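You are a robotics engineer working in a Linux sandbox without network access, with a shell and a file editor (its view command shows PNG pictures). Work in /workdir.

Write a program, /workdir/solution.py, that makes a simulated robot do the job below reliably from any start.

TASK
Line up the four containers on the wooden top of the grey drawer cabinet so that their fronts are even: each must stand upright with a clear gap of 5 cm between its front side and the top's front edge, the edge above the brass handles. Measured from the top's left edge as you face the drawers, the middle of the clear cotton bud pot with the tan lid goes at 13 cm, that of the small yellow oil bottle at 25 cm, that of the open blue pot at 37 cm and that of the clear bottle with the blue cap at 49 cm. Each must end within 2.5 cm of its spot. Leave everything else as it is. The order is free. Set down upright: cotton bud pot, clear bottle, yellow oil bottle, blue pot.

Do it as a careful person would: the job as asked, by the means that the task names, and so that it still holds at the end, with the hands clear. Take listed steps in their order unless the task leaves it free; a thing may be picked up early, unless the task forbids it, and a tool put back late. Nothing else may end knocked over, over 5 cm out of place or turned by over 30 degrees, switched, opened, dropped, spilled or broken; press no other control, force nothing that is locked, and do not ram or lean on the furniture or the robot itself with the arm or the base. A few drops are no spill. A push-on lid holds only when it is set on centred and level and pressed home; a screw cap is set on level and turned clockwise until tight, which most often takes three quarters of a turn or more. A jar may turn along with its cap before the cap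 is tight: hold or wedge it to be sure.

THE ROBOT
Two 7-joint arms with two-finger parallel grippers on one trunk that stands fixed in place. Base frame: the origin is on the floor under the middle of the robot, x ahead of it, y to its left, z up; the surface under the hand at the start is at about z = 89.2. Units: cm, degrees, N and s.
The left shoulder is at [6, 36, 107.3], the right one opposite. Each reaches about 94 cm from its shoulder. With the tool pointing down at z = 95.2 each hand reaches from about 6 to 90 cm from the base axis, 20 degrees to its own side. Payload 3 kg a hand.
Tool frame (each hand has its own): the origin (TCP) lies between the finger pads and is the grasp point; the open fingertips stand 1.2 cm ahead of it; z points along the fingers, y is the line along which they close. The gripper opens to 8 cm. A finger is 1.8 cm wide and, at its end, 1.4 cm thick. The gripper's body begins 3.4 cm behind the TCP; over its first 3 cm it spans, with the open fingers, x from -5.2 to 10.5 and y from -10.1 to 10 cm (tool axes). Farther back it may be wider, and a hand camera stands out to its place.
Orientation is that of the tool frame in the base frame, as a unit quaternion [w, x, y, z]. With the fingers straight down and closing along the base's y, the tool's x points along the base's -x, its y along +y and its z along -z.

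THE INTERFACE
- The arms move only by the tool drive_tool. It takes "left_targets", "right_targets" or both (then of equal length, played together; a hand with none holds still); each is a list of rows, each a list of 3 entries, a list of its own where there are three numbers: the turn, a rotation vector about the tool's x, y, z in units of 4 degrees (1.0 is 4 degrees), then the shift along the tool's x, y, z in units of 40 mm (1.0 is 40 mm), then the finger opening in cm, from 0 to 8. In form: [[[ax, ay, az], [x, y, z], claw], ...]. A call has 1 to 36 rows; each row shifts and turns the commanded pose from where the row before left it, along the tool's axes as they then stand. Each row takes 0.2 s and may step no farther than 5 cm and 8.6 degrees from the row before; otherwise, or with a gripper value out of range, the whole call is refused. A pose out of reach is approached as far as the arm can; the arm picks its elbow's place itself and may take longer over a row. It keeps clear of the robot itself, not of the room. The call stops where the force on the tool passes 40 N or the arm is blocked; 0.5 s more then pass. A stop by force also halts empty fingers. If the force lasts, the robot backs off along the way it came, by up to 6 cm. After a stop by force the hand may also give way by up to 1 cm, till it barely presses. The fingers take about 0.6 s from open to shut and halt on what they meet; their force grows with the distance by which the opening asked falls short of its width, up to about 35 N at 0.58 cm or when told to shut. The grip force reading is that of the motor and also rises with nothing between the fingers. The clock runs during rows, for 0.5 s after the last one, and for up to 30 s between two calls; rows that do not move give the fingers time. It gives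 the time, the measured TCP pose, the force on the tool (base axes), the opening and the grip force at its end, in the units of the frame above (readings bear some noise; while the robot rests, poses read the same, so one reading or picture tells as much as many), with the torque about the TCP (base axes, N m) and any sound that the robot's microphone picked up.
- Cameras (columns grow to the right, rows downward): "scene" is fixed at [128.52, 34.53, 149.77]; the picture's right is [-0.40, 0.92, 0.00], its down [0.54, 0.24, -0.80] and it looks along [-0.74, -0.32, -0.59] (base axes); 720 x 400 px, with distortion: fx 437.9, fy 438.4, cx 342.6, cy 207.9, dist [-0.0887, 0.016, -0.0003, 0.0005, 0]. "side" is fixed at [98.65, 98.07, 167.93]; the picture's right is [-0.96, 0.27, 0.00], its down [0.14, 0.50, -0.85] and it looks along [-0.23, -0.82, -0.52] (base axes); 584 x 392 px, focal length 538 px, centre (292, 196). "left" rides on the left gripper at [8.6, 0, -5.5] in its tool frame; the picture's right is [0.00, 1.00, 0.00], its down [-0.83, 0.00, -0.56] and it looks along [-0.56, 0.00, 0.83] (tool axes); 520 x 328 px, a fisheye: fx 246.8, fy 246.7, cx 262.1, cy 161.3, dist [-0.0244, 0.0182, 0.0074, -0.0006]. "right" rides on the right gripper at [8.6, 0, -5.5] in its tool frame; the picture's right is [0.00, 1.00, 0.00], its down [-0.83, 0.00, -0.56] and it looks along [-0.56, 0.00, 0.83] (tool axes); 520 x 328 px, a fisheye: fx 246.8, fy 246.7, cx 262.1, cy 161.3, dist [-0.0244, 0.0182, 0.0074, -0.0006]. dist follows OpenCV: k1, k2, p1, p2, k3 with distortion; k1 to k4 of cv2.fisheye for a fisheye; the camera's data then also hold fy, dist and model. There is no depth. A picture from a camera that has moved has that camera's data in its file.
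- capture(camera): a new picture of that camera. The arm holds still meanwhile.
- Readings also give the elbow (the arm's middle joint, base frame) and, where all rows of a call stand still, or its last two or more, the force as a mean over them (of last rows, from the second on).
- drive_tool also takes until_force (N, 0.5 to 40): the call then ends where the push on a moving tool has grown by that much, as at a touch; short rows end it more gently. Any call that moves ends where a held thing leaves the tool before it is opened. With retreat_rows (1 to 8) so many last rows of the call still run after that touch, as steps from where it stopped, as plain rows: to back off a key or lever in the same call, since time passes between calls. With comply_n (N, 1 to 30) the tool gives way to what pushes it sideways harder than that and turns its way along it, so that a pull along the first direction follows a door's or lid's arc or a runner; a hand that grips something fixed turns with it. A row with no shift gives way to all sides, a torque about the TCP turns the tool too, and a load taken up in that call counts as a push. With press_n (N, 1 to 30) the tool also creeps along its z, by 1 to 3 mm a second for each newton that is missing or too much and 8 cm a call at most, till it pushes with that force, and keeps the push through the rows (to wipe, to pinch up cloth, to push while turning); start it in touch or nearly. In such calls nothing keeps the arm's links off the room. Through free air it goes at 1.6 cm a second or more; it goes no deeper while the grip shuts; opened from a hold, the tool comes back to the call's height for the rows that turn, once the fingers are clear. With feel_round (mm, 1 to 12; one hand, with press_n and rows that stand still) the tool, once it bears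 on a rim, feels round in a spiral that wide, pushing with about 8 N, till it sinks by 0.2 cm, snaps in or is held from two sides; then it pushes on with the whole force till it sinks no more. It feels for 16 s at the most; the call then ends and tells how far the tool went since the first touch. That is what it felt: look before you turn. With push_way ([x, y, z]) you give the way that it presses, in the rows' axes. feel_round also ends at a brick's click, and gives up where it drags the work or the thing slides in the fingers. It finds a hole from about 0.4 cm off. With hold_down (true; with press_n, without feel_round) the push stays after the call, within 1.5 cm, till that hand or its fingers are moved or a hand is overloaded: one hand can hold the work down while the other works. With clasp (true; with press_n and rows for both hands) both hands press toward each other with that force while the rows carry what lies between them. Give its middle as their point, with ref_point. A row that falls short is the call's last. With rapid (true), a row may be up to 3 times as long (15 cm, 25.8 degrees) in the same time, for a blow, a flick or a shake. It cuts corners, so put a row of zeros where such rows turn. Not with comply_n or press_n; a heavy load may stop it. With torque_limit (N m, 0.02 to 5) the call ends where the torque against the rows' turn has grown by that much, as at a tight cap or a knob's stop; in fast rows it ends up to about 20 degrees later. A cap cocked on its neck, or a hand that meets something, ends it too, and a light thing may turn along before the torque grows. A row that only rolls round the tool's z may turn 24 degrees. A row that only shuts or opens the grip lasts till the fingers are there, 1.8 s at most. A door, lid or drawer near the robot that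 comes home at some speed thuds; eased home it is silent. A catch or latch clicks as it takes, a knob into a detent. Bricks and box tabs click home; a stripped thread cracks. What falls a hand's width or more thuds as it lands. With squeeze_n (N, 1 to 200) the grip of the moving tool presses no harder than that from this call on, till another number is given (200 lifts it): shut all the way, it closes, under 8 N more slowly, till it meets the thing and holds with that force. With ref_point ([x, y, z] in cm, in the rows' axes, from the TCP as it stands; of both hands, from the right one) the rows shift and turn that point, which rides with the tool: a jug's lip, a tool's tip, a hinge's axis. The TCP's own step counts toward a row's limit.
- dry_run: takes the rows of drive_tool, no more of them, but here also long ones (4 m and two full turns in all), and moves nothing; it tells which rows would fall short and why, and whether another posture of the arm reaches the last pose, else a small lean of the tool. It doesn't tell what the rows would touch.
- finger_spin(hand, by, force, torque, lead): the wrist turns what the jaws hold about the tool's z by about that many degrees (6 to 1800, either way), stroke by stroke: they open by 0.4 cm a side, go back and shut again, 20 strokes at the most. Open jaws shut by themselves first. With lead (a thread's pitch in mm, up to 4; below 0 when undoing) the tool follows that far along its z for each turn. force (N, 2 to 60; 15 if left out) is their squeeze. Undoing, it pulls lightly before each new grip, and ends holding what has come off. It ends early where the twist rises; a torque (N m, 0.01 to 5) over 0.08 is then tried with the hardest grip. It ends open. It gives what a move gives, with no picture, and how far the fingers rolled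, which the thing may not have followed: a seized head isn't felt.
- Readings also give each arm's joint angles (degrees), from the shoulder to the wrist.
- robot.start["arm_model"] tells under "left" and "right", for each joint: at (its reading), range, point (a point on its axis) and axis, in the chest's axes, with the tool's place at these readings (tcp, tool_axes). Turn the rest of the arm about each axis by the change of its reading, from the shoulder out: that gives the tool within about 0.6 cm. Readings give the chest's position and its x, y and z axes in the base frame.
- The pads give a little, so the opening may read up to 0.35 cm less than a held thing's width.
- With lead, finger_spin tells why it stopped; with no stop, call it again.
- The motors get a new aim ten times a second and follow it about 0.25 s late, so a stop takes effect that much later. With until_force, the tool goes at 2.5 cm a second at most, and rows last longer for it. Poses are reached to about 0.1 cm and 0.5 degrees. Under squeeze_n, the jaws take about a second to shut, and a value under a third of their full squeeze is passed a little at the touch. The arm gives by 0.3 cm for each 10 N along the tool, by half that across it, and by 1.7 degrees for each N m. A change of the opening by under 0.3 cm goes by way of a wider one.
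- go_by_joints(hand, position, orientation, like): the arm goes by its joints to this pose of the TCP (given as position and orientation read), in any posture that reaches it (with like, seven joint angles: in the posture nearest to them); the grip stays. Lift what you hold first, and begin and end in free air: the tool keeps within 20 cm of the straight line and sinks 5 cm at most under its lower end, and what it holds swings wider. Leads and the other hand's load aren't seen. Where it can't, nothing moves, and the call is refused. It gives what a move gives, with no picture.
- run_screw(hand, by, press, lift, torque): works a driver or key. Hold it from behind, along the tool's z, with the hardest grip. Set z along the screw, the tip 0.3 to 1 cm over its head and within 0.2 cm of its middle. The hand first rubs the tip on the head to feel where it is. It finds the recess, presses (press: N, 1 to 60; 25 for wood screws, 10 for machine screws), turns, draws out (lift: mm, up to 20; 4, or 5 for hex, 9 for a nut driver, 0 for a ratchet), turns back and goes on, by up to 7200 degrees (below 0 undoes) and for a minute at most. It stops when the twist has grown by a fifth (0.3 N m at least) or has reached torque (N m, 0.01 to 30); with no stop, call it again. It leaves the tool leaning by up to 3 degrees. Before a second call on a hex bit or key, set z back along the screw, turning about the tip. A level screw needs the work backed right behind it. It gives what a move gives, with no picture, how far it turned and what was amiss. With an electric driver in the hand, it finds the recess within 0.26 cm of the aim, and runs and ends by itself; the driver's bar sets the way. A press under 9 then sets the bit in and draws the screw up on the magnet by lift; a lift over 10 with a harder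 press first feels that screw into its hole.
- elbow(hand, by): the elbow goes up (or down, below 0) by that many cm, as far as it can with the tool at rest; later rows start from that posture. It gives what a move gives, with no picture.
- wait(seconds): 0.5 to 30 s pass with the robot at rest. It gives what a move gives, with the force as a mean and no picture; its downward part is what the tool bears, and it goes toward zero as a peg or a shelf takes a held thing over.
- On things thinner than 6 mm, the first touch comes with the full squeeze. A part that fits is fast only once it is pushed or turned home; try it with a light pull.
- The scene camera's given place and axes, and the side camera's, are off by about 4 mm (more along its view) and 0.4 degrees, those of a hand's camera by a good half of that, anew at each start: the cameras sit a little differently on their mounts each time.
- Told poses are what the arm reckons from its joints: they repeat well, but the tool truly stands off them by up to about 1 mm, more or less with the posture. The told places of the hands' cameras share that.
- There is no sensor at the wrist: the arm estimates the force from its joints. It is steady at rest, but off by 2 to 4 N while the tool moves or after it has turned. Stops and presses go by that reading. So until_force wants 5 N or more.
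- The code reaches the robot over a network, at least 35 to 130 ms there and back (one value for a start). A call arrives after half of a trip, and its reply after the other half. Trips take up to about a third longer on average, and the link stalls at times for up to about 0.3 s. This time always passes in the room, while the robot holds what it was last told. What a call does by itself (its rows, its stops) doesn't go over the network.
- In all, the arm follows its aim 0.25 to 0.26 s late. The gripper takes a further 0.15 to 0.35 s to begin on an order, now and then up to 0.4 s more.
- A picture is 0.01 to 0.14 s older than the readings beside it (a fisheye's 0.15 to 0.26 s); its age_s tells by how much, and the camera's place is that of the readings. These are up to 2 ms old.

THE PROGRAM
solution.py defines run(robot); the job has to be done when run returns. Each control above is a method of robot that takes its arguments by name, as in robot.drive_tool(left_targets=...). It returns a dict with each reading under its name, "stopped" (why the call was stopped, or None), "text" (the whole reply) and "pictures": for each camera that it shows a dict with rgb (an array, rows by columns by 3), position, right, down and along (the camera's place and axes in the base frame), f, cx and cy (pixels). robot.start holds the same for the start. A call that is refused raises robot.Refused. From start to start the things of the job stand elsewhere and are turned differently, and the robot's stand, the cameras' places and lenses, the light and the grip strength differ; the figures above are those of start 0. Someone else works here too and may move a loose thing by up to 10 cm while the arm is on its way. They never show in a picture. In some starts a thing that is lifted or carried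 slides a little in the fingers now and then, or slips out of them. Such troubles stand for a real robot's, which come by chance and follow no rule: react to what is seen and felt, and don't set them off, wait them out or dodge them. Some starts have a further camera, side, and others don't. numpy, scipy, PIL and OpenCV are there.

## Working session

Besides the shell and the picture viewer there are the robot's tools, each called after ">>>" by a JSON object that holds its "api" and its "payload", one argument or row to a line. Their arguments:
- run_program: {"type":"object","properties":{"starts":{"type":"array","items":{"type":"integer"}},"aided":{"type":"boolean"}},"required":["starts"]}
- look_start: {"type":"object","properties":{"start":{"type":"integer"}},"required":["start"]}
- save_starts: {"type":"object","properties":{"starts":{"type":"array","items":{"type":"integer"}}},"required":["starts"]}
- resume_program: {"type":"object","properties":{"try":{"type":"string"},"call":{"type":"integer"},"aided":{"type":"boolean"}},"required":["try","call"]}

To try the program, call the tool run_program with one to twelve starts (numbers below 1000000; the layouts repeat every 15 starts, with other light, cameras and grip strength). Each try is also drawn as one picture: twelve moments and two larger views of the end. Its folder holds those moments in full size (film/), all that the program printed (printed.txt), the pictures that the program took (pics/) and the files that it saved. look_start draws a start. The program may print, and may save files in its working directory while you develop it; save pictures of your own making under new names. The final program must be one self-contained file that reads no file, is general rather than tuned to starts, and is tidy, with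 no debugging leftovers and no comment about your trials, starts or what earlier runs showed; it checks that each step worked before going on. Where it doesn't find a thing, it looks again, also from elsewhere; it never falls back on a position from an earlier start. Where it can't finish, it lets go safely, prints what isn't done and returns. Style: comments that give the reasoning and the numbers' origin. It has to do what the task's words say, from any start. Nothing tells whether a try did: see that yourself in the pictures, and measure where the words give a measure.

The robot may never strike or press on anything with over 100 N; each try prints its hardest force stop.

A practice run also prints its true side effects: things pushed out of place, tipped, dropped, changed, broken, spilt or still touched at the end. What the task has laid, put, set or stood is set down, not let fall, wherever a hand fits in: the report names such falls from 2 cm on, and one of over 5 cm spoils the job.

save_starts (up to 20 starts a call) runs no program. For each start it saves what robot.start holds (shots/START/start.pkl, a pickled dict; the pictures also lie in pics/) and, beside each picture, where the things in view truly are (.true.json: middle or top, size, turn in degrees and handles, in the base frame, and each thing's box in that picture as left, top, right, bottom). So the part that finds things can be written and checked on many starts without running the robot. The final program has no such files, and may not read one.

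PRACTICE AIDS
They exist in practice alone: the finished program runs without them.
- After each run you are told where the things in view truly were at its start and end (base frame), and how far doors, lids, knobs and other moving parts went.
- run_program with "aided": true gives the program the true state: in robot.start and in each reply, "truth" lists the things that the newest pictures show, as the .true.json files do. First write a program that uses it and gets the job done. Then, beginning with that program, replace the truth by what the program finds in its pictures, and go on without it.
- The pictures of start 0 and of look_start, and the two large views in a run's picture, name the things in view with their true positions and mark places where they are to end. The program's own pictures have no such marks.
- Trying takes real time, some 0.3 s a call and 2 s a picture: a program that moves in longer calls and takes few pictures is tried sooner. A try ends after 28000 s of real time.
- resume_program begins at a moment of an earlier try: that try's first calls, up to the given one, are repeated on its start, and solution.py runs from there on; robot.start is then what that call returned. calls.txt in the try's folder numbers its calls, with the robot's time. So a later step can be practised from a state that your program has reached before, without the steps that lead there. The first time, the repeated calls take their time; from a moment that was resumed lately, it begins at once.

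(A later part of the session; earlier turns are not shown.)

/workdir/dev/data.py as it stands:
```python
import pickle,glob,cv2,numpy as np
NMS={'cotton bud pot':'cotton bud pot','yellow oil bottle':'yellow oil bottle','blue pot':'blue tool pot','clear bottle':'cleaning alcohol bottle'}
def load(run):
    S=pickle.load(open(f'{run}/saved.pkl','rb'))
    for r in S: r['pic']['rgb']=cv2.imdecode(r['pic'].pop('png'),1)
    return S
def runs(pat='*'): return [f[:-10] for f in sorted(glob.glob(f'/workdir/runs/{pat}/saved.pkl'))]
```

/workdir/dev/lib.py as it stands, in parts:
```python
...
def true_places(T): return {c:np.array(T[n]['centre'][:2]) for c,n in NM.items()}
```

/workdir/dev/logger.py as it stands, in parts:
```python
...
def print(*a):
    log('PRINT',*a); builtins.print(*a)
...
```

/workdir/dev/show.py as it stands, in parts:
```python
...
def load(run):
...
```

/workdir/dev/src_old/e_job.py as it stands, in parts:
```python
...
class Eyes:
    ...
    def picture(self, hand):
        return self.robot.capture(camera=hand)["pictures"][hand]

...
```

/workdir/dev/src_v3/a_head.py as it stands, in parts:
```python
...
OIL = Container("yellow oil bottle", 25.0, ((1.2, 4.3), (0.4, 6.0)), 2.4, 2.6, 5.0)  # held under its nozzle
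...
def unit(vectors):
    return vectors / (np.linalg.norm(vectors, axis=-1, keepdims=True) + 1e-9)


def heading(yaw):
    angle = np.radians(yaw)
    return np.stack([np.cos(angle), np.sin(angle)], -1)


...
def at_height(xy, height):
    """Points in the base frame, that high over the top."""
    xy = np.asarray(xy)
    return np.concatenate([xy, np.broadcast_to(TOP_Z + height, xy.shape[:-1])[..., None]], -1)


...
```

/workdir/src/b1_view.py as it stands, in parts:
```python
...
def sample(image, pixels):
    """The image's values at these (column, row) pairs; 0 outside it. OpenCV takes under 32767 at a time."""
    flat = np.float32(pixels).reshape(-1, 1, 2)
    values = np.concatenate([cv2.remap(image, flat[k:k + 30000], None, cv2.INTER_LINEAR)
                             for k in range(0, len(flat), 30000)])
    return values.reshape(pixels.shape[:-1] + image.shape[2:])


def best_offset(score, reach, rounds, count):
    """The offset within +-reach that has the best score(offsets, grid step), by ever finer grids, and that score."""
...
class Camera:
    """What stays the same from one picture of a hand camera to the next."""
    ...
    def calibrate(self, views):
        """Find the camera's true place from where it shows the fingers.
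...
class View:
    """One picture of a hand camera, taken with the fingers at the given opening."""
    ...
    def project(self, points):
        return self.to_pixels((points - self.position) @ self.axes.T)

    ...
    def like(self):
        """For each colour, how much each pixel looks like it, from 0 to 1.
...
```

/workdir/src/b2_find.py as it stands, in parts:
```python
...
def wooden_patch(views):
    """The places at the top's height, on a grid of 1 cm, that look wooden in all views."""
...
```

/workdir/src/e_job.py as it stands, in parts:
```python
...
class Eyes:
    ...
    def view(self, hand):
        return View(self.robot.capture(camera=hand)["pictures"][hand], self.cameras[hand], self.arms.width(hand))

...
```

>>> {"api": "run_program", "payload": {
  "starts": [150,151,152,153,154,155,156,157]
}}

```text
start 150: the program ran to its end; ended at 155 s after 99 calls; force stops 0; side effects: none; picture: runs/018_start150/film.png
truly, at the start (base frame, cm): cotton bud pot middle [93.8, 15.2, 93.9], turned 41.0 degrees; spares cabinet top middle [85.4, -7.6, 88.1], turned -45.0 degrees; cleaning alcohol bottle middle [67.4, -2.1, 96.0], turned 176.0 degrees; yellow oil bottle middle [77.4, 2.7, 92.2], turned 101.0 degrees; blue tool pot middle [80.0, -5.4, 93.5], turned -157.0 degrees; cap middle [67.4, -2.1, 102.1], turned 176.0 degrees; top right parts cabinet drawer middle [90.8, -31.3, 112.5], slid to 0.0 (shut 0.0, open 12.5); middle right parts cabinet drawer middle [90.8, -31.3, 102.7], slid to 0.0 (shut 0.0, open 12.5); bottom right parts cabinet drawer middle [90.8, -31.3, 93.0], slid to 0.0 (shut 0.0, open 12.5); top middle parts cabinet drawer middle [99.9, -22.1, 112.5], slid to 0.0 (shut 0.0, open 12.5)
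truly, at the end (base frame, cm): cotton bud pot middle [83.5, 18.8, 93.9], turned 41.0 degrees; spares cabinet top middle [85.4, -7.6, 88.1], turned -45.0 degrees; cleaning alcohol bottle middle [57.6, -6.7, 96.0], turned 175.0 degrees; yellow oil bottle middle [73.3, 12.1, 92.2], turned 131.0 degrees; blue tool pot middle [66.4, 1.8, 93.5], turned 168.0 degrees; cap middle [57.6, -6.7, 102.1], turned 175.0 degrees
truly, parts that move: top right parts cabinet drawer slides from 0 (shut) to 125 (open) mm: 0 at the start, 0 to 0 on the way, 0 at the end; middle right parts cabinet drawer slides from 0 (shut) to 125 (open) mm: 0 at the start, 0 to 0 on the way, 0 at the end; bottom right parts cabinet drawer slides from 0 (shut) to 125 (open) mm: 0 at the start, 0 to 0 on the way, 0 at the end; top middle parts cabinet drawer slides from 0 (shut) to 125 (open) mm: 0 at the start, 0 to 0 on the way, 0 at the end; top spares cabinet drawer slides from 0 (shut) to 475 (open) mm: 0 at the start, 0 to 0 on the way, 0 at the end; middle middle parts cabinet drawer slides from 0 (shut) to 125 (open) mm: 0 at the start, 0 to 0 on the way, 0 at the end; bottom middle parts cabinet drawer slides from 0 (shut) to 125 (open) mm: 0 at the start, 0 to 0 on the way, 0 at the end; middle left parts cabinet drawer slides from 0 (shut) to 125 (open) mm: 0 at the start, 0 to 0 on the way, 0 at the end
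All four containers stand on their spots.

start 151: the program ran to its end; ended at 146 s after 101 calls; force stops 0; side effects: none; picture: runs/018_start151/film.png
truly, at the start (base frame, cm): cotton bud pot middle [89.7, 10.7, 93.9], turned -136.0 degrees; spares cabinet top middle [78.3, -7.6, 88.1], turned -45.0 degrees; cleaning alcohol bottle middle [57.8, -16.5, 96.0], turned 5.0 degrees; yellow oil bottle middle [80.0, 5.7, 92.2], turned -160.0 degrees; blue tool pot middle [72.7, -13.6, 93.5], turned 18.0 degrees; cap middle [57.8, -16.5, 102.1], turned 5.0 degrees; top right parts cabinet drawer middle [83.7, -31.3, 112.5], slid to 0.0 (shut 0.0, open 12.5); middle right parts cabinet drawer middle [83.7, -31.3, 102.7], slid to 0.0 (shut 0.0, open 12.5); bottom right parts cabinet drawer middle [83.7, -31.3, 93.0], slid to 0.0 (shut 0.0, open 12.5); top middle parts cabinet drawer middle [92.8, -22.1, 112.5], slid to 0.0 (shut 0.0, open 12.5); middle middle parts cabinet drawer middle [92.8, -22.1, 102.7], slid to 0.0 (shut 0.0, open 12.5); bottom middle parts cabinet drawer middle [92.8, -22.1, 93.0], slid to 0.0 (shut 0.0, open 12.5)
truly, at the end (base frame, cm): cotton bud pot middle [76.5, 19.1, 93.9], turned -137.0 degrees; spares cabinet top middle [78.3, -7.6, 88.1], turned -45.0 degrees; cleaning alcohol bottle middle [51.0, -6.4, 96.0], turned 5.0 degrees; yellow oil bottle middle [66.6, 12.3, 92.2], turned -166.0 degrees; blue tool pot middle [59.7, 2.2, 93.5], turned 38.0 degrees; cap middle [51.0, -6.4, 102.1], turned 5.0 degrees; top right parts cabinet drawer middle [83.7, -31.3, 112.5], slid to 0.0 (shut 0.0, open 12.5)
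truly, parts that move: top right parts cabinet drawer slides from 0 (shut) to 125 (open) mm: 0 at the start, 0 to 0 on the way, 0 at the end; middle right parts cabinet drawer slides from 0 (shut) to 125 (open) mm: 0 at the start, 0 to 0 on the way, 0 at the end; bottom right parts cabinet drawer slides from 0 (shut) to 125 (open) mm: 0 at the start, 0 to 0 on the way, 0 at the end; top middle parts cabinet drawer slides from 0 (shut) to 125 (open) mm: 0 at the start, 0 to 0 on the way, 0 at the end; middle middle parts cabinet drawer slides from 0 (shut) to 125 (open) mm: 0 at the start, 0 to 0 on the way, 0 at the end; bottom middle parts cabinet drawer slides from 0 (shut) to 125 (open) mm: 0 at the start, 0 to 0 on the way, 0 at the end; top spares cabinet drawer slides from 0 (shut) to 475 (open) mm: 0 at the start, 0 to 0 on the way, 0 at the end; top left parts cabinet drawer slides from 0 (shut) to 125 (open) mm: 0 at the start, 0 to 0 on the way, 0 at the end
All four containers stand on their spots.

start 152: the program ran to its end; ended at 139 s after 101 calls; force stops 0; side effects: none; picture: runs/018_start152/film.png
truly, at the start (base frame, cm): cotton bud pot middle [85.7, -3.5, 93.9], turned -50.0 degrees; spares cabinet top middle [81.9, -11.2, 88.1], turned -45.0 degrees; cleaning alcohol bottle middle [58.5, -19.2, 96.0], turned 51.0 degrees; yellow oil bottle middle [74.0, 2.3, 92.2], turned -118.0 degrees; blue tool pot middle [76.1, -20.1, 93.5], turned 8.0 degrees; cap middle [58.5, -19.2, 102.1], turned 51.0 degrees; top right parts cabinet drawer middle [87.2, -34.8, 112.5], slid to 0.0 (shut 0.0, open 12.5); middle right parts cabinet drawer middle [87.2, -34.8, 102.7], slid to 0.0 (shut 0.0, open 12.5); top middle parts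 cabinet drawer middle [96.4, -25.7, 112.5], slid to 0.0 (shut 0.0, open 12.5); bottom right parts cabinet drawer middle [87.2, -34.8, 93.0], slid to 0.0 (shut 0.0, open 12.5); middle middle parts cabinet drawer middle [96.4, -25.7, 102.7], slid to 0.0 (shut 0.0, open 12.5)
truly, at the end (base frame, cm): cotton bud pot middle [79.9, 15.5, 93.9], turned -46.0 degrees; spares cabinet top middle [81.9, -11.2, 88.1], turned -45.0 degrees; cleaning alcohol bottle middle [54.3, -9.8, 96.0], turned 51.0 degrees; yellow oil bottle middle [69.5, 8.7, 92.2], turned -118.0 degrees; blue tool pot middle [63.1, -1.6, 93.5], turned 33.0 degrees; cap middle [54.3, -9.8, 102.1], turned 51.0 degrees
truly, parts that move: top right parts cabinet drawer slides from 0 (shut) to 125 (open) mm: 0 at the start, 0 to 0 on the way, 0 at the end; middle right parts cabinet drawer slides from 0 (shut) to 125 (open) mm: 0 at the start, 0 to 0 on the way, 0 at the end; top middle parts cabinet drawer slides from 0 (shut) to 125 (open) mm: 0 at the start, 0 to 0 on the way, 0 at the end; bottom right parts cabinet drawer slides from 0 (shut) to 125 (open) mm: 0 at the start, 0 to 0 on the way, 0 at the end; middle middle parts cabinet drawer slides from 0 (shut) to 125 (open) mm: 0 at the start, 0 to 0 on the way, 0 at the end; top spares cabinet drawer slides from 0 (shut) to 475 (open) mm: 0 at the start, 0 to 0 on the way, 0 at the end; top left parts cabinet drawer slides from 0 (shut) to 125 (open) mm: 0 at the start, 0 to 0 on the way, 0 at the end; middle left parts cabinet drawer slides from 0 (shut) to 125 (open) mm: 0 at the start, 0 to 0 on the way, 0 at the end
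All four containers stand on their spots.

start 153: the program ran to its end; ended at 185 s after 117 calls; force stops 0; side effects: none; picture: runs/018_start153/film.png
truly, at the start (base frame, cm): cotton bud pot middle [93.1, 8.3, 93.9], turned -144.0 degrees; spares cabinet top middle [85.4, -7.6, 88.1], turned -45.0 degrees; cleaning alcohol bottle middle [64.6, -20.1, 96.0], turned -145.0 degrees; yellow oil bottle middle [76.1, 6.4, 92.2], turned -155.0 degrees; blue tool pot middle [81.0, -12.3, 93.5], turned 18.0 degrees; cap middle [64.6, -20.1, 102.1], turned -145.0 degrees; top right parts cabinet drawer middle [90.8, -31.2, 112.5], slid to 0.0 (shut 0.0, open 12.5); middle right parts cabinet drawer middle [90.8, -31.2, 102.7], slid to 0.0 (shut 0.0, open 12.5); bottom right parts cabinet drawer middle [90.8, -31.2, 93.0], slid to 0.0 (shut 0.0, open 12.5); top middle parts cabinet drawer middle [99.9, -22.1, 112.5], slid to 0.0 (shut 0.0, open 12.5); middle middle parts cabinet drawer middle [99.9, -22.1, 102.7], slid to 0.0 (shut 0.0, open 12.5); bottom middle parts cabinet drawer middle [99.9, -22.1, 93.0], slid to 0.0 (shut 0.0, open 12.5); top spares cabinet drawer middle [79.6, -1.7, 77.9], slid to 0.0 (shut 0.0, open 47.5)
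truly, at the end (base frame, cm): cotton bud pot middle [83.9, 19.0, 93.9], turned -138.0 degrees; spares cabinet top middle [85.4, -7.6, 88.1], turned -45.0 degrees; cleaning alcohol bottle middle [58.0, -6.3, 96.0], turned -145.0 degrees; yellow oil bottle middle [73.6, 12.4, 92.2], turned -156.0 degrees; blue tool pot middle [66.7, 2.2, 93.5], turned 33.0 degrees; cap middle [58.0, -6.3, 102.1], turned -145.0 degrees
truly, parts that move: top right parts cabinet drawer slides from 0 (shut) to 125 (open) mm: 0 at the start, 0 to 0 on the way, 0 at the end; middle right parts cabinet drawer slides from 0 (shut) to 125 (open) mm: 0 at the start, 0 to 0 on the way, 0 at the end; bottom right parts cabinet drawer slides from 0 (shut) to 125 (open) mm: 0 at the start, 0 to 0 on the way, 0 at the end; top middle parts cabinet drawer slides from 0 (shut) to 125 (open) mm: 0 at the start, 0 to 0 on the way, 0 at the end; middle middle parts cabinet drawer slides from 0 (shut) to 125 (open) mm: 0 at the start, 0 to 0 on the way, 0 at the end; bottom middle parts cabinet drawer slides from 0 (shut) to 125 (open) mm: 0 at the start, 0 to 0 on the way, 0 at the end; top spares cabinet drawer slides from 0 (shut) to 475 (open) mm: 0 at the start, 0 to 0 on the way, 0 at the end; top left parts cabinet drawer slides from 0 (shut) to 125 (open) mm: 0 at the start, 0 to 0 on the way, 0 at the end
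The cotton bud pot: it slid in the fingers. Looking again.
All four containers stand on their spots.

start 154: the program ran to its end; ended at 273 s after 189 calls; force stops 0; side effects: yellow bottle tipped; picture: runs/018_start154/film.png
truly, at the start (base frame, cm): cotton bud pot middle [86.6, 15.3, 93.9], turned -26.0 degrees; spares cabinet top middle [78.3, -7.6, 88.1], turned -45.0 degrees; cleaning alcohol bottle middle [57.1, -0.8, 96.0], turned -173.0 degrees; yellow oil bottle middle [73.8, 6.0, 92.2], turned -138.0 degrees; blue tool pot middle [70.4, -11.1, 93.5], turned 140.0 degrees; top right parts cabinet drawer middle [83.7, -31.3, 112.5], slid to 0.0 (shut 0.0, open 12.5); cap middle [57.1, -0.8, 102.1], turned -173.0 degrees; middle right parts cabinet drawer middle [83.7, -31.3, 102.7], slid to 0.0 (shut 0.0, open 12.5); top middle parts cabinet drawer middle [92.8, -22.1, 112.5], slid to 0.0 (shut 0.0, open 12.5); middle middle parts cabinet drawer middle [92.8, -22.1, 102.7], slid to 0.0 (shut 0.0, open 12.5); bottom right parts cabinet drawer middle [83.7, -31.3, 93.0], slid to 0.0 (shut 0.0, open 12.5); top left parts cabinet drawer middle [102.0, -13.0, 112.5], slid to 0.0 (shut 0.0, open 12.5); bottom middle parts cabinet drawer middle [92.8, -22.1, 93.0], slid to 0.0 (shut 0.0, open 12.5); middle left parts cabinet drawer middle [102.0, -13.0, 102.7], slid to 0.0 (shut 0.0, open 12.5)
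truly, at the end (base frame, cm): cotton bud pot middle [76.5, 19.4, 93.9], turned -30.0 degrees; spares cabinet top middle [78.3, -7.6, 88.1], turned -45.0 degrees; cleaning alcohol bottle middle [50.7, -6.0, 96.0], turned -173.0 degrees; yellow oil bottle middle [69.8, 11.3, 90.4], turned -98.0 degrees; blue tool pot middle [59.5, 2.2, 93.5], turned 89.0 degrees; cap middle [50.7, -6.0, 102.1], turned -173.0 degrees; top right parts cabinet drawer middle [83.7, -31.3, 112.5], slid to 0.0 (shut 0.0, open 12.5)
truly, parts that move: top right parts cabinet drawer slides from 0 (shut) to 125 (open) mm: 0 at the start, 0 to 0 on the way, 0 at the end; middle right parts cabinet drawer slides from 0 (shut) to 125 (open) mm: 0 at the start, 0 to 0 on the way, 0 at the end; top middle parts cabinet drawer slides from 0 (shut) to 125 (open) mm: 0 at the start, 0 to 0 on the way, 0 at the end; middle middle parts cabinet drawer slides from 0 (shut) to 125 (open) mm: 0 at the start, 0 to 0 on the way, 0 at the end; bottom right parts cabinet drawer slides from 0 (shut) to 125 (open) mm: 0 at the start, 0 to 0 on the way, 0 at the end; top left parts cabinet drawer slides from 0 (shut) to 125 (open) mm: 0 at the start, 0 to 0 on the way, 0 at the end; bottom middle parts cabinet drawer slides from 0 (shut) to 125 (open) mm: 0 at the start, 0 to 0 on the way, 0 at the end; middle left parts cabinet drawer slides from 0 (shut) to 125 (open) mm: 0 at the start, 0 to 0 on the way, 0 at the end
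The yellow oil bottle: the carry was stopped. Looking again.
The yellow oil bottle: it is not where it stood. Looking again.
The yellow oil bottle: it is not where it stood. Looking again.
The yellow oil bottle: it is not where it stood. Looking again.
The yellow oil bottle: it is not where it stood. Looking again.
The yellow oil bottle: it is not where it stood. Looking again.
The yellow oil bottle: it is not where it stood. Looking again.
The yellow oil bottle: it is not where it stood. Looking again.
The cotton bud pot: it is not where it stood. Looking again.
The blue pot: the yellow oil bottle has moved. Looking again.
Not done: the yellow oil bottle was last seen 3.3 cm from its spot.

start 155: the program ran to its end; ended at 135 s after 101 calls; force stops 0; side effects: none; picture: runs/018_start155/film.png
truly, at the start (base frame, cm): cotton bud pot middle [77.4, 10.0, 93.9], turned -64.0 degrees; spares cabinet top middle [74.8, -4.1, 88.1], turned -45.0 degrees; cleaning alcohol bottle middle [49.4, -11.7, 96.0], turned -165.0 degrees; yellow oil bottle middle [67.0, 8.1, 92.2], turned 86.0 degrees; blue tool pot middle [69.4, -6.5, 93.5], turned -159.0 degrees; cap middle [49.4, -11.7, 102.1], turned -165.0 degrees; top right parts cabinet drawer middle [80.2, -27.7, 112.5], slid to 0.0 (shut 0.0, open 12.5); middle right parts cabinet drawer middle [80.2, -27.7, 102.7], slid to 0.0 (shut 0.0, open 12.5); top middle parts cabinet drawer middle [89.3, -18.6, 112.5], slid to 0.0 (shut 0.0, open 12.5); bottom right parts cabinet drawer middle [80.2, -27.7, 93.0], slid to 0.0 (shut 0.0, open 12.5); middle middle parts cabinet drawer middle [89.3, -18.6, 102.7], slid to 0.0 (shut 0.0, open 12.5); bottom middle parts cabinet drawer middle [89.3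, -18.6, 93.0], slid to 0.0 (shut 0.0, open 12.5); top left parts cabinet drawer middle [98.5, -9.4, 112.5], slid to 0.0 (shut 0.0, open 12.5); middle left parts cabinet drawer middle [98.5, -9.4, 102.7], slid to 0.0 (shut 0.0, open 12.5); top spares cabinet drawer middle [69.0, 1.8, 77.9], slid to 0.0 (shut 0.0, open 47.5)
truly, at the end (base frame, cm): cotton bud pot middle [73.5, 22.7, 93.9], turned -64.0 degrees; spares cabinet top middle [74.8, -4.1, 88.1], turned -45.0 degrees; cleaning alcohol bottle middle [47.2, -2.3, 96.0], turned -164.0 degrees; yellow oil bottle middle [63.3, 16.0, 92.2], turned 86.0 degrees; blue tool pot middle [56.2, 6.1, 93.5], turned -159.0 degrees; cap middle [47.2, -2.3, 102.1], turned -164.0 degrees; top right parts cabinet drawer middle [80.2, -27.7, 112.5], slid to 0.0 (shut 0.0, open 12.5); middle right parts cabinet drawer middle [80.2, -27.7, 102.7], slid to 0.0 (shut 0.0, open 12.5)
truly, parts that move: top right parts cabinet drawer slides from 0 (shut) to 125 (open) mm: 0 at the start, 0 to 0 on the way, 0 at the end; middle right parts cabinet drawer slides from 0 (shut) to 125 (open) mm: 0 at the start, 0 to 0 on the way, 0 at the end; top middle parts cabinet drawer slides from 0 (shut) to 125 (open) mm: 0 at the start, 0 to 0 on the way, 0 at the end; bottom right parts cabinet drawer slides from 0 (shut) to 125 (open) mm: 0 at the start, 0 to 0 on the way, 0 at the end; middle middle parts cabinet drawer slides from 0 (shut) to 125 (open) mm: 0 at the start, 0 to 0 on the way, 0 at the end; bottom middle parts cabinet drawer slides from 0 (shut) to 125 (open) mm: 0 at the start, 0 to 0 on the way, 0 at the end; top left parts cabinet drawer slides from 0 (shut) to 125 (open) mm: 0 at the start, 0 to 0 on the way,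 0 at the end; middle left parts cabinet drawer slides from 0 (shut) to 125 (open) mm: 0 at the start, 0 to 0 on the way, 0 at the end
All four containers stand on their spots.

start 156: the program ran to its end; ended at 154 s after 98 calls; force stops 0; side effects: none; picture: runs/018_start156/film.png
truly, at the start (base frame, cm): cotton bud pot middle [78.8, 10.8, 93.9], turned 157.0 degrees; spares cabinet top middle [78.4, -7.6, 88.1], turned -45.0 degrees; cleaning alcohol bottle middle [61.3, -2.6, 96.0], turned 137.0 degrees; yellow oil bottle middle [71.2, 3.1, 92.2], turned 165.0 degrees; blue tool pot middle [78.7, -11.8, 93.5], turned 151.0 degrees; cap middle [61.3, -2.6, 102.1], turned 137.0 degrees; top right parts cabinet drawer middle [83.7, -31.2, 112.5], slid to 0.0 (shut 0.0, open 12.5); middle right parts cabinet drawer middle [83.7, -31.2, 102.7], slid to 0.0 (shut 0.0, open 12.5); top middle parts cabinet drawer middle [92.9, -22.1, 112.5], slid to 0.0 (shut 0.0, open 12.5)
truly, at the end (base frame, cm): cotton bud pot middle [76.4, 19.1, 93.9], turned 157.0 degrees; spares cabinet top middle [78.4, -7.6, 88.1], turned -45.0 degrees; cleaning alcohol bottle middle [50.7, -6.4, 96.0], turned 137.0 degrees; yellow oil bottle middle [66.0, 12.3, 92.2], turned 178.0 degrees; blue tool pot middle [59.3, 2.1, 93.5], turned -163.0 degrees; cap middle [50.7, -6.4, 102.1], turned 137.0 degrees; top right parts cabinet drawer middle [83.7, -31.2, 112.5], slid to 0.0 (shut 0.0, open 12.5)
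truly, parts that move: top right parts cabinet drawer slides from 0 (shut) to 125 (open) mm: 0 at the start, 0 to 0 on the way, 0 at the end; middle right parts cabinet drawer slides from 0 (shut) to 125 (open) mm: 0 at the start, 0 to 0 on the way, 0 at the end; top middle parts cabinet drawer slides from 0 (shut) to 125 (open) mm: 0 at the start, 0 to 0 on the way, 0 at the end; top spares cabinet drawer slides from 0 (shut) to 475 (open) mm: 0 at the start, 0 to 0 on the way, 0 at the end; top left parts cabinet drawer slides from 0 (shut) to 125 (open) mm: 0 at the start, 0 to 0 on the way, 0 at the end; middle left parts cabinet drawer slides from 0 (shut) to 125 (open) mm: 0 at the start, 0 to 0 on the way, 0 at the end; middle middle parts cabinet drawer slides from 0 (shut) to 125 (open) mm: 0 at the start, 0 to 0 on the way, 0 at the end; bottom left parts cabinet drawer slides from 0 (shut) to 125 (open) mm: 0 at the start, 0 to 0 on the way, 0 at the end
All four containers stand on their spots.

start 157: the program ran to its end; ended at 141 s after 102 calls; force stops 0; side effects: none; picture: runs/018_start157/film.png
truly, at the start (base frame, cm): cotton bud pot middle [72.1, 7.8, 93.9], turned -67.0 degrees; spares cabinet top middle [81.9, -11.1, 88.1], turned -45.0 degrees; cleaning alcohol bottle middle [56.4, -21.5, 96.0], turned -178.0 degrees; yellow oil bottle middle [78.7, -4.0, 92.2], turned -28.0 degrees; blue tool pot middle [74.5, -10.9, 93.5], turned 154.0 degrees; cap middle [56.4, -21.5, 102.1], turned -178.0 degrees; top right parts cabinet drawer middle [87.3, -34.8, 112.5], slid to 0.0 (shut 0.0, open 12.5); middle right parts cabinet drawer middle [87.3, -34.8, 102.7], slid to 0.0 (shut 0.0, open 12.5)
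truly, at the end (base frame, cm): cotton bud pot middle [79.9, 15.4, 93.9], turned -67.0 degrees; spares cabinet top middle [81.9, -11.1, 88.1], turned -45.0 degrees; cleaning alcohol bottle middle [54.2, -9.8, 96.0], turned -177.0 degrees; yellow oil bottle middle [69.6, 8.7, 92.2], turned 33.0 degrees; blue tool pot middle [62.9, -1.4, 93.5], turned 154.0 degrees; cap middle [54.2, -9.8, 102.1], turned -177.0 degrees
truly, parts that move: top right parts cabinet drawer slides from 0 (shut) to 125 (open) mm: 0 at the start, 0 to 0 on the way, 0 at the end; middle right parts cabinet drawer slides from 0 (shut) to 125 (open) mm: 0 at the start, 0 to 0 on the way, 0 at the end; top spares cabinet drawer slides from 0 (shut) to 475 (open) mm: 0 at the start, 0 to 0 on the way, 0 at the end; top middle parts cabinet drawer slides from 0 (shut) to 125 (open) mm: 0 at the start, 0 to 0 on the way, 0 at the end; middle middle parts cabinet drawer slides from 0 (shut) to 125 (open) mm: 0 at the start, 0 to 0 on the way, 0 at the end; second spares cabinet drawer slides from 0 (shut) to 475 (open) mm: 0 at the start, 0 to 0 on the way, 0 at the end; middle left parts cabinet drawer slides from 0 (shut) to 125 (open) mm: 0 at the start, 0 to 0 on the way, 0 at the end; bottom middle parts cabinet drawer slides from 0 (shut) to 125 (open) mm: 0 at the start, 0 to 0 on the way, 0 at the end
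All four containers stand on their spots.
```

```bash
cd /workdir && sed -n 28,52p runs/018_start154/calls.txt; ls runs/018_start154 runs/018_start154/film; ls runs/018_start154/pics | head -70 | tr '\n' ' '
```

```text
28 44.1 s capture
29 44.3 s capture
30 44.5 s dry_run
31 49.0 s drive_tool
32 49.1 s capture
33 49.2 s capture
34 52.8 s drive_tool
35 56.2 s drive_tool
36 57.8 s drive_tool
37 57.9 s capture
38 58.0 s capture
39 60.0 s drive_tool
40 60.1 s capture
41 60.2 s capture
42 63.4 s drive_tool
43 65.2 s drive_tool
44 66.8 s drive_tool
45 68.6 s drive_tool
46 71.0 s drive_tool
47 71.1 s capture
48 71.3 s capture
49 75.2 s drive_tool
50 75.3 s capture
51 75.4 s capture
52 75.6 s dry_run
runs/018_start154:
calls.txt
film
film.png
pics
printed.txt
solution.py

runs/018_start154/film:
00_0s.png
01_27s.png
02_44s.png
03_63s.png
04_80s.png
05_100s.png
06_120s.png
07_145s.png
08_172s.png
09_209s.png
10_246s.png
11_273s.png
000_left.json 000_left.png 000_right.json 000_right.png 000_scene.json 000_scene.png 000_side.json 000_side.png 003_left.json 003_left.png 004_right.json 004_right.png 006_left.json 006_left.png 007_right.json 007_right.png 010_left.json 010_left.png 011_right.json 011_right.png 014_left.json 014_left.png 015_right.json 015_right.png 020_left.json 020_left.png 021_right.json 021_right.png 030_left.json 030_left.png 031_right.json 031_right.png 033_right.json 033_right.png 034_left.json 034_left.png 038_right.json 038_right.png 039_left.json 039_left.png 045_right.json 045_right.png 046_left.json 046_left.png 048_right.json 048_right.png 049_left.json 049_left.png 057_left.json 057_left.png 058_right.json 058_right.png 061_right.json 061_right.png 062_left.json 062_left.png 065_right.json 065_right.png 067_left.json 067_left.png 070_left.json 070_left.png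 071_right.json 071_right.png 074_right.json 074_right.png 075_left.json 075_left.png 079_right.json 079_right.png 
```

View /workdir/runs/018_start154/film.png

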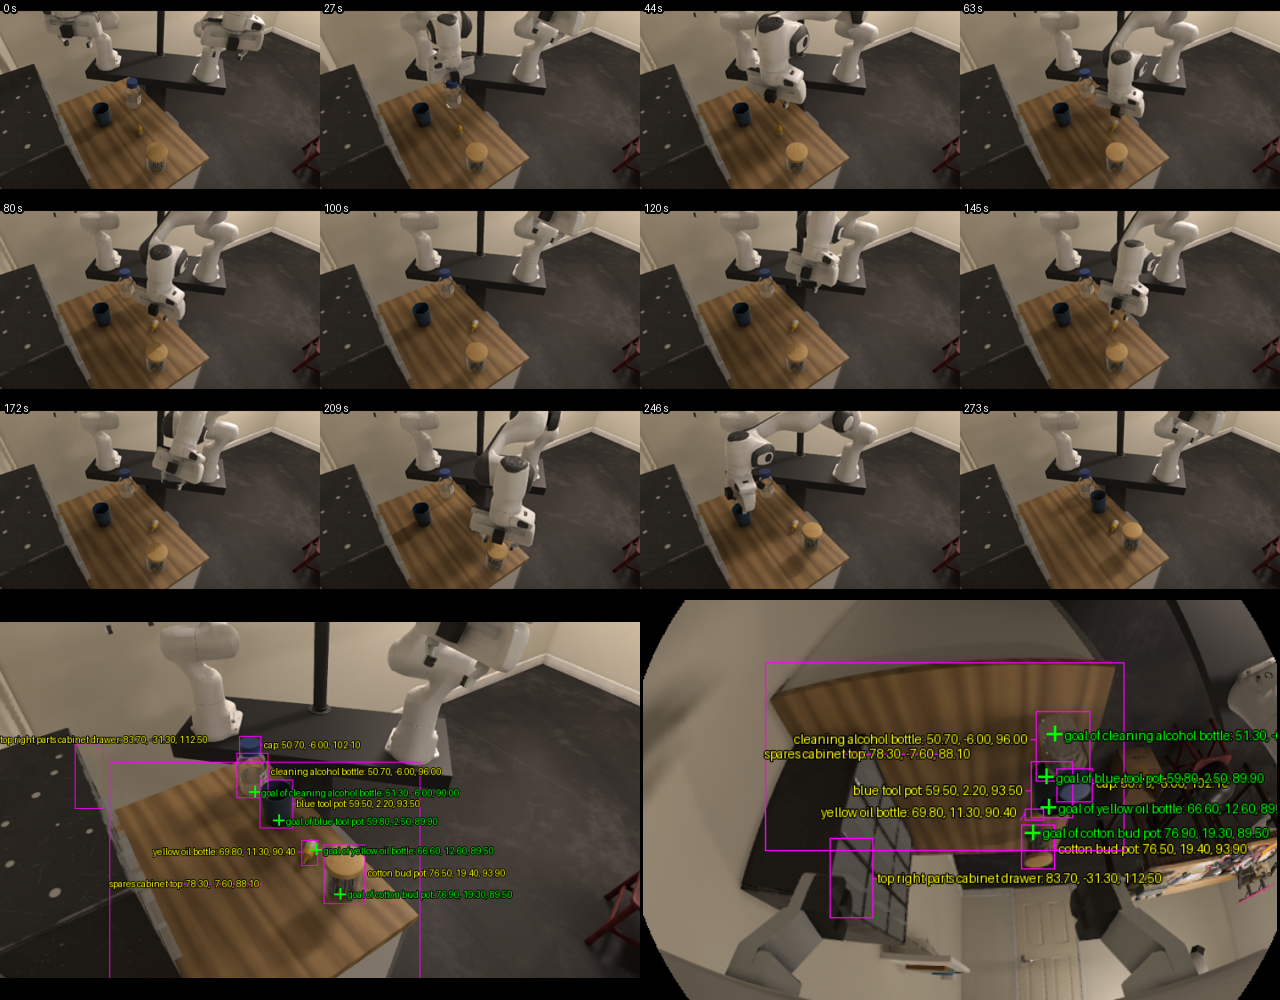

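```bash
cd /workdir && python3 - <<'E'
import cv2,numpy as np
d='runs/018_start154/'
a=[cv2.imread(d+'pics/%s.png'%n) for n in ('039_left','046_left','049_left','057_left','062_left','067_left')]
a=[cv2.resize(x[20:260,110:410],None,fx=1.7,fy=1.7,interpolation=cv2.INTER_CUBIC) for x in a]
f=cv2.imread(d+'film/03_63s.png'); print(f.shape)
g=[cv2.resize(cv2.imread(d+'film/%s.png'%n)[190:290,250:375],a[0].shape[1::-1],interpolation=cv2.INTER_CUBIC) for n in ('02_44s','03_63s','05_100s')]
cv2.imwrite('dev/m1.png',np.vstack([np.hstack(a[:3]),np.hstack(a[3:]),np.hstack(g)]))
E
```

```text
(400, 640, 3)
```

View /workdir/dev/m1.png

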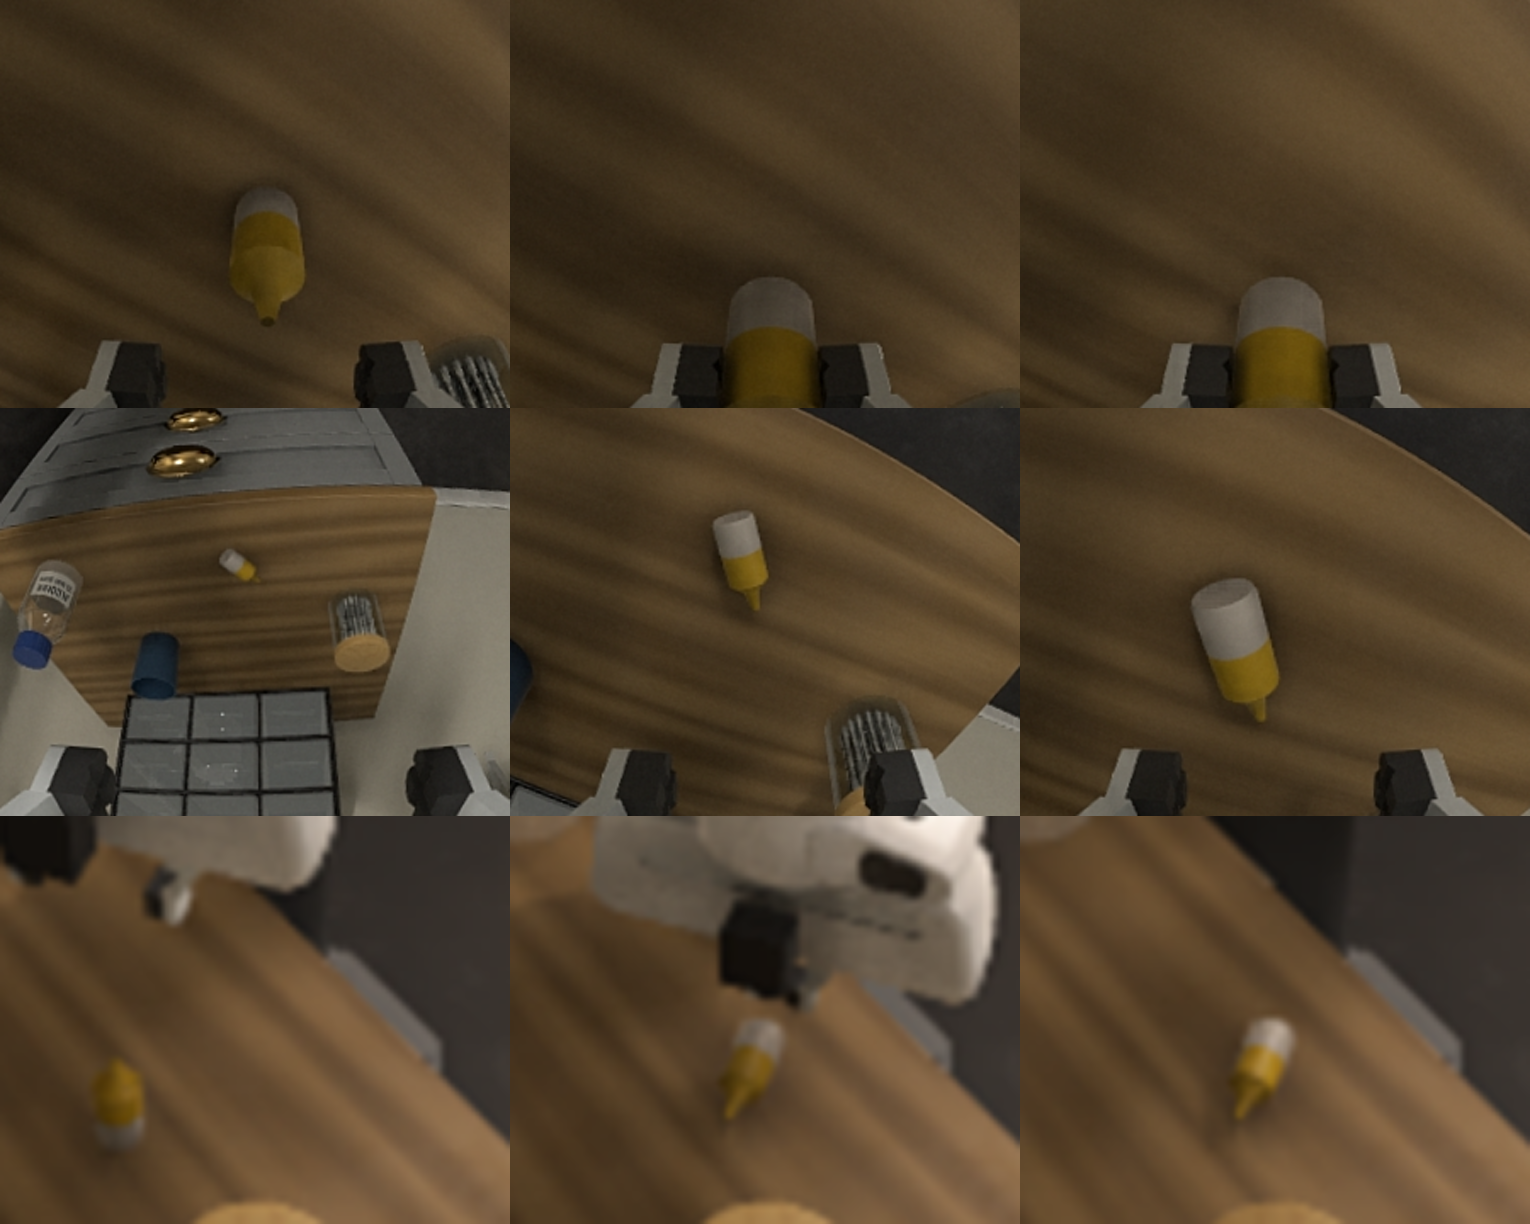

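```bash
cd /workdir/dev && cat lib.py | head -40; python3 - <<'E'
import re,glob,numpy as np,collections
R=collections.defaultdict(list)
for f in sum((glob.glob('/workdir/runs/%s_*/log.txt'%a) for a in ('009','012','014','015','016','017')),[]):
    for m in re.finditer(r'fit (.*?) \[(.*?)\] -> \[(.*?)\] f([\d.]+)',open(f).read()):
        a=[float(x) for x in m[2].split()]; b=[float(x) for x in m[3].split()]
        if a[2]>0: R[m[1]].append(b[2])
for k,v in R.items():
    v=np.sort(v); print(k,len(v),'low',v[v<1.1].round(1).tolist(),'rest',np.percentile(v[v>=1.1],[0,5,50,95,100]).round(2))
E
```

```text
import sys; sys.path.insert(0,'/workdir/dev')
from data import *; from mont import mont
import glob as _g
exec(compile(''.join(open(f).read() for f in sorted(_g.glob('/workdir/src/*.py'))),'core','exec'))
NM={BUDS:'cotton bud pot',OIL:'yellow oil bottle',POT:'blue tool pot',BOTTLE:'cleaning alcohol bottle'}
BY={c.name:c for c in CONTAINERS}
def true_top(T):
    t=T['spares cabinet top']; top=Top(np.zeros(2),t['yaw'],62.,41.); top.corner=np.array(t['centre'][:2])-top.to_base([31,29]); return top
def true_places(T): return {c:np.array(T[n]['centre'][:2]) for c,n in NM.items()}
cotton bud pot 67 low [] rest [1.26 1.37 1.47 1.66 1.77]
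yellow oil bottle 90 low [0.1, 0.1, 0.2, 0.2, 0.2, 0.9, 0.9, 1.0] rest [1.29 1.4  1.55 1.71 1.74]
blue pot 118 low [0.1, 0.1, 0.1, 0.1, 0.2, 0.7, 0.8, 1.1] rest [1.1  1.25 1.53 1.64 1.69]
clear bottle 85 low [0.1, 0.1, 0.2, 0.4, 0.4, 0.4, 0.5, 1.1] rest [1.17 1.3  1.53 1.82 2.01]
```

```bash
cd /workdir/dev && cat >> ../src/b2_find.py <<'E'


# ---------------------------------------------------------------- telling a fallen oil bottle from a standing one

# (radius, distance from its middle toward the nozzle) of circles on its white foot and on its yellow head.
OIL_PARTS = {"grey": ((1.16, -2.85), (1.16, -1.9), (1.16, -1.0)),
             "yellow": ((1.16, -0.6), (1.16, 0.1), (1.16, 0.8), (0.3, 1.9))}


def oil_match(view, middles, axes):
    """How well the oil bottle's near side has its colours, with its middle at these points and along these axes."""
    aside = unit(np.cross(axes, view.position - middles))
    facing = np.cross(aside, axes)
    match = 1.0
    for colour, rings in OIL_PARTS.items():
        probes = np.array([middles + along * axes + radius * (cos * facing + sin * aside)
                           for radius, along in rings for cos, sin in heading([-55.0, 0.0, 55.0])])
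        match *= sample(view.like[colour], view.project(probes)).mean(0)
    return match


def fit_oil(views, near, fallen):
    """The oil bottle's best (x, y, direction of the nozzle) within 4 cm, and the sum of its matches in the views."""
    def match(offsets, _):
        middles = at_height(near + offsets[:, :2], OIL.radius if fallen else OIL.height / 2)
        axes = np.pad(heading(offsets[:, 2]), ((0, 0), (0, 1))) if fallen else np.array([0.0, 0.0, 1.0])
        return sum(oil_match(view, middles, axes) for view in views)

    offset, score = best_offset(match, (4.0, 4.0, 180.0 * fallen), 2, 21)
    return offset + [*near, 0.0], score
E
cat > t_oil.py <<'E'
from lib import *
import pickle,json,time,glob,re
np.set_printoptions(suppress=True,precision=2,linewidth=200)
def mkviews(S):
    cams={}; out=[]
    for s in S:
        p=dict(s['pic']); p['rgb']=cv2.imdecode(p['png'],1); h=s['cam']; st=s['state']; w,x,y,z=st[h+'_orientation']
        if h not in cams: cams[h]=Camera(p,np.array(st[h+'_position']),Rotation.from_quat([x,y,z,w]))
        out.append(View(p,cams[h],st[h+'_width']))
    for v in out[:2]: v.camera.calibrate([v])
    patch=wooden_patch(out[:2])
    for v in out[:2]: v.camera.wood=np.median(sample(v.tone,v.project(at_height(patch,0.0))),axis=0)
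    return out
if __name__=='__main__':
  for d in sorted(sum((glob.glob('/workdir/runs/%s_*/saved.pkl'%a) for a in sys.argv[1:]),[])):
    S=pickle.load(open(d,'rb')); V=mkviews(S); I=[i for i in range(len(S)-1) if S[i]['tag'][0]=='survey' and S[i-1]['tag'][0]!='survey']; o=''
    for i in (I[0],I[len(I)//2],I[-1]):
        at=true_places(S[i+1]['truth'])[OIL]+[.13,.21]; t0=time.time()
        s=fit_oil(V[i:i+2],at,False); l=fit_oil(V[i:i+2],at,True)
        o+=' | st %.2f (%.2f %.2f) ly %.2f'%(s[1],*[oil_match(v,at_height(s[0][None,:2],3.0),np.array([0,0,1.]))[0] for v in V[i:i+2]],l[1])
    print(d[14:26],o,'%.1fs'%(time.time()-t0),flush=True)
E
python3 t_oil.py 012 > /tmp/a.txt & python3 t_oil.py 015 014 > /tmp/b.txt; wait; cat /tmp/a.txt /tmp/b.txt
```

```text
012_start30/  | st 0.37 (0.33 0.04) ly 0.35 | st 0.48 (0.31 0.17) ly 0.37 | st 0.38 (0.38 0.00) ly 0.33 0.1s
012_start31/  | st 0.39 (0.39 0.00) ly 0.34 | st 0.38 (0.38 0.00) ly 0.33 | st 0.40 (0.40 0.01) ly 0.33 0.1s
012_start33/  | st 0.37 (0.33 0.03) ly 0.34 | st 0.42 (0.38 0.05) ly 0.34 | st 0.38 (0.38 0.00) ly 0.33 0.1s
012_start34/  | st 0.48 (0.48 0.00) ly 0.39 | st 0.47 (0.38 0.10) ly 0.34 | st 0.41 (0.41 0.00) ly 0.33 0.1s
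012_start35/  | st 0.43 (0.43 0.00) ly 0.36 | st 0.43 (0.40 0.03) ly 0.34 | st 0.37 (0.36 0.01) ly 0.31 0.1s
012_start36/  | st 0.30 (0.30 0.00) ly 0.38 | st 0.41 (0.39 0.02) ly 0.35 | st 0.40 (0.39 0.01) ly 0.32 0.1s
012_start38/  | st 0.36 (0.33 0.03) ly 0.32 | st 0.34 (0.32 0.03) ly 0.33 | st 0.37 (0.37 0.00) ly 0.34 0.1s
012_start39/  | st 0.41 (0.41 0.00) ly 0.34 | st 0.38 (0.36 0.02) ly 0.30 | st 0.41 (0.41 0.00) ly 0.32 0.1s
012_start40/  | st 0.29 (0.27 0.02) ly 0.28 | st 0.34 (0.34 0.00) ly 0.31 | st 0.37 (0.35 0.03) ly 0.31 0.1s
012_start41/  | st 0.42 (0.41 0.00) ly 0.34 | st 0.36 (0.33 0.03) ly 0.34 | st 0.40 (0.40 0.00) ly 0.32 0.1s
012_start42/  | st 0.42 (0.34 0.08) ly 0.33 | st 0.39 (0.38 0.02) ly 0.35 | st 0.40 (0.40 0.00) ly 0.33 0.1s
012_start43/  | st 0.29 (0.13 0.16) ly 0.34 | st 0.35 (0.33 0.02) ly 0.31 | st 0.40 (0.38 0.02) ly 0.31 0.1s
014_start0/s  | st 0.37 (0.37 0.00) ly 0.36 | st 0.50 (0.38 0.12) ly 0.40 | st 0.40 (0.40 0.00) ly 0.36 0.2s
014_start1/s  | st 0.39 (0.38 0.01) ly 0.33 | st 0.42 (0.40 0.03) ly 0.35 | st 0.41 (0.35 0.06) ly 0.32 0.2s
014_start21/  | st 0.45 (0.30 0.16) ly 0.45 | st 0.36 (0.27 0.08) ly 0.29 | st 0.38 (0.38 0.00) ly 0.32 0.2s
014_start36/  | st 0.30 (0.30 0.00) ly 0.38 | st 0.32 (0.32 0.00) ly 0.33 | st 0.39 (0.39 0.00) ly 0.34 0.2s
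014_start38/  | st 0.36 (0.33 0.03) ly 0.32 | st 0.38 (0.36 0.01) ly 0.35 | st 0.37 (0.37 0.00) ly 0.35 0.2s
015_start20/  | st 0.42 (0.42 0.00) ly 0.34 | st 0.43 (0.42 0.01) ly 0.31 | st 0.43 (0.42 0.01) ly 0.32 0.2s
015_start21/  | st 0.50 (0.33 0.17) ly 0.47 | st 0.27 (0.22 0.05) ly 0.27 | st 0.35 (0.35 0.00) ly 0.32 0.2s
015_start22/  | st 0.00 (0.00 0.00) ly 0.21 | st 0.36 (0.35 0.01) ly 0.33 | st 0.35 (0.35 0.00) ly 0.33 0.2s
015_start35/  | st 0.43 (0.43 0.00) ly 0.36 | st 0.58 (0.37 0.20) ly 0.37 | st 0.37 (0.35 0.02) ly 0.29 0.1s
015_start36/  | st 0.33 (0.33 0.00) ly 0.40 | st 0.37 (0.37 0.00) ly 0.32 | st 0.42 (0.40 0.02) ly 0.33 0.1s
015_start37/  | st 0.00 (0.00 0.00) ly 0.22 | st 0.33 (0.33 0.00) ly 0.31 | st 0.33 (0.33 0.00) ly 0.31 0.1s
015_start44/  | st 0.47 (0.42 0.05) ly 0.33 | st 0.32 (0.32 0.00) ly 0.32 | st 0.32 (0.32 0.00) ly 0.32 0.1s
015_start45/  | st 0.52 (0.35 0.16) ly 0.38 | st 0.53 (0.33 0.20) ly 0.41 | st 0.43 (0.43 0.00) ly 0.33 0.1s
```

```bash
cd /workdir/dev && cat > t_oil2.py <<'E'
from t_oil import *
rows=[]
def crop(v,pt,r=22):
    c=v.project(pt).round().astype(int); sl=np.s_[c[1]-r:c[1]+r,c[0]-r:c[0]+r]
    a=np.uint8(np.clip(v.picture['rgb'][sl][...,::-1]*1.5,0,255)); b=np.uint8(255*np.dstack([v.like['grey'][sl],v.like['tan'][sl]*.4,v.like['yellow'][sl]]))
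    return np.vstack([cv2.resize(x,(176,176),interpolation=cv2.INTER_NEAREST) for x in (a,b)])
for run in ('012_start30','015_start45','015_start35','014_start0'):
    S=pickle.load(open('/workdir/runs/%s/saved.pkl'%run,'rb')); V=mkviews(S); I=[i for i in range(len(S)-1) if S[i]['tag'][0]=='survey' and S[i-1]['tag'][0]!='survey']; i=I[len(I)//2]
    at=at_height(true_places(S[i+1]['truth'])[OIL],3.0); rows+=[crop(v,at) for v in V[i:i+2]]
def load(d,names):
    out=[];cams={}
    for n in names:
        p=json.load(open(d+n+'.json')); p={k:(np.array(x) if isinstance(x,list) else x) for k,x in p.items()}; p['rgb']=cv2.imread(d+n+'.png')[...,::-1]; h=n[4:]
        if h not in cams:
            c=cams[h]=Camera.__new__(Camera); c.mount=np.array([8.6,0,-5.5]); c.mount_axes=np.array([[0,1,0],[-.83,0,-.56],[-.56,0,.83]]); c.shift=np.zeros(3)
        out.append(View(p,cams[h],8))
    for v in out[:2]: v.camera.calibrate([v])
    patch=wooden_patch(out[:2])
    for v in out[:2]: v.camera.wood=np.median(sample(v.tone,v.project(at_height(patch,0.0))),axis=0)
    return out
V=load('/workdir/runs/018_start154/pics/',['057_left','058_right','062_left','067_left'])
r2=[crop(v,np.array([69.8,11.3,90.4]),r) for v,r in zip(V,(22,22,45,70))]
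for vs in (V[:2],V[:1],V[2:3],V[3:],V[:3]): print(fit_oil(vs,np.array([70,11.]),False),fit_oil(vs,np.array([70,11.]),True))
cv2.imwrite('m1.png',np.vstack([np.hstack(rows),np.hstack(r2+r2)]))
E
python3 t_oil2.py
```

```text
(array([69.2 , 11.22,  0.  ]), np.float32(0.28825733)) (array([69.32, 11.68, -2.7 ]), np.float32(1.0456774))
(array([69.2 , 11.22,  0.  ]), np.float32(0.26455367)) (array([69.26, 11.56, -8.1 ]), np.float32(0.73047346))
(array([69.78, 11.58,  0.  ]), np.float32(0.53740877)) (array([69.66, 11.58, -7.2 ]), np.float32(0.9829979))
(array([69.88, 11.42,  0.  ]), np.float32(0.37251228)) (array([69.78, 11.4 , -7.2 ]), np.float32(1.0))
(array([69.44, 11.34,  0.  ]), np.float32(0.7750471)) (array([69.66, 11.4 , -9.9 ]), np.float32(1.8886155))
```

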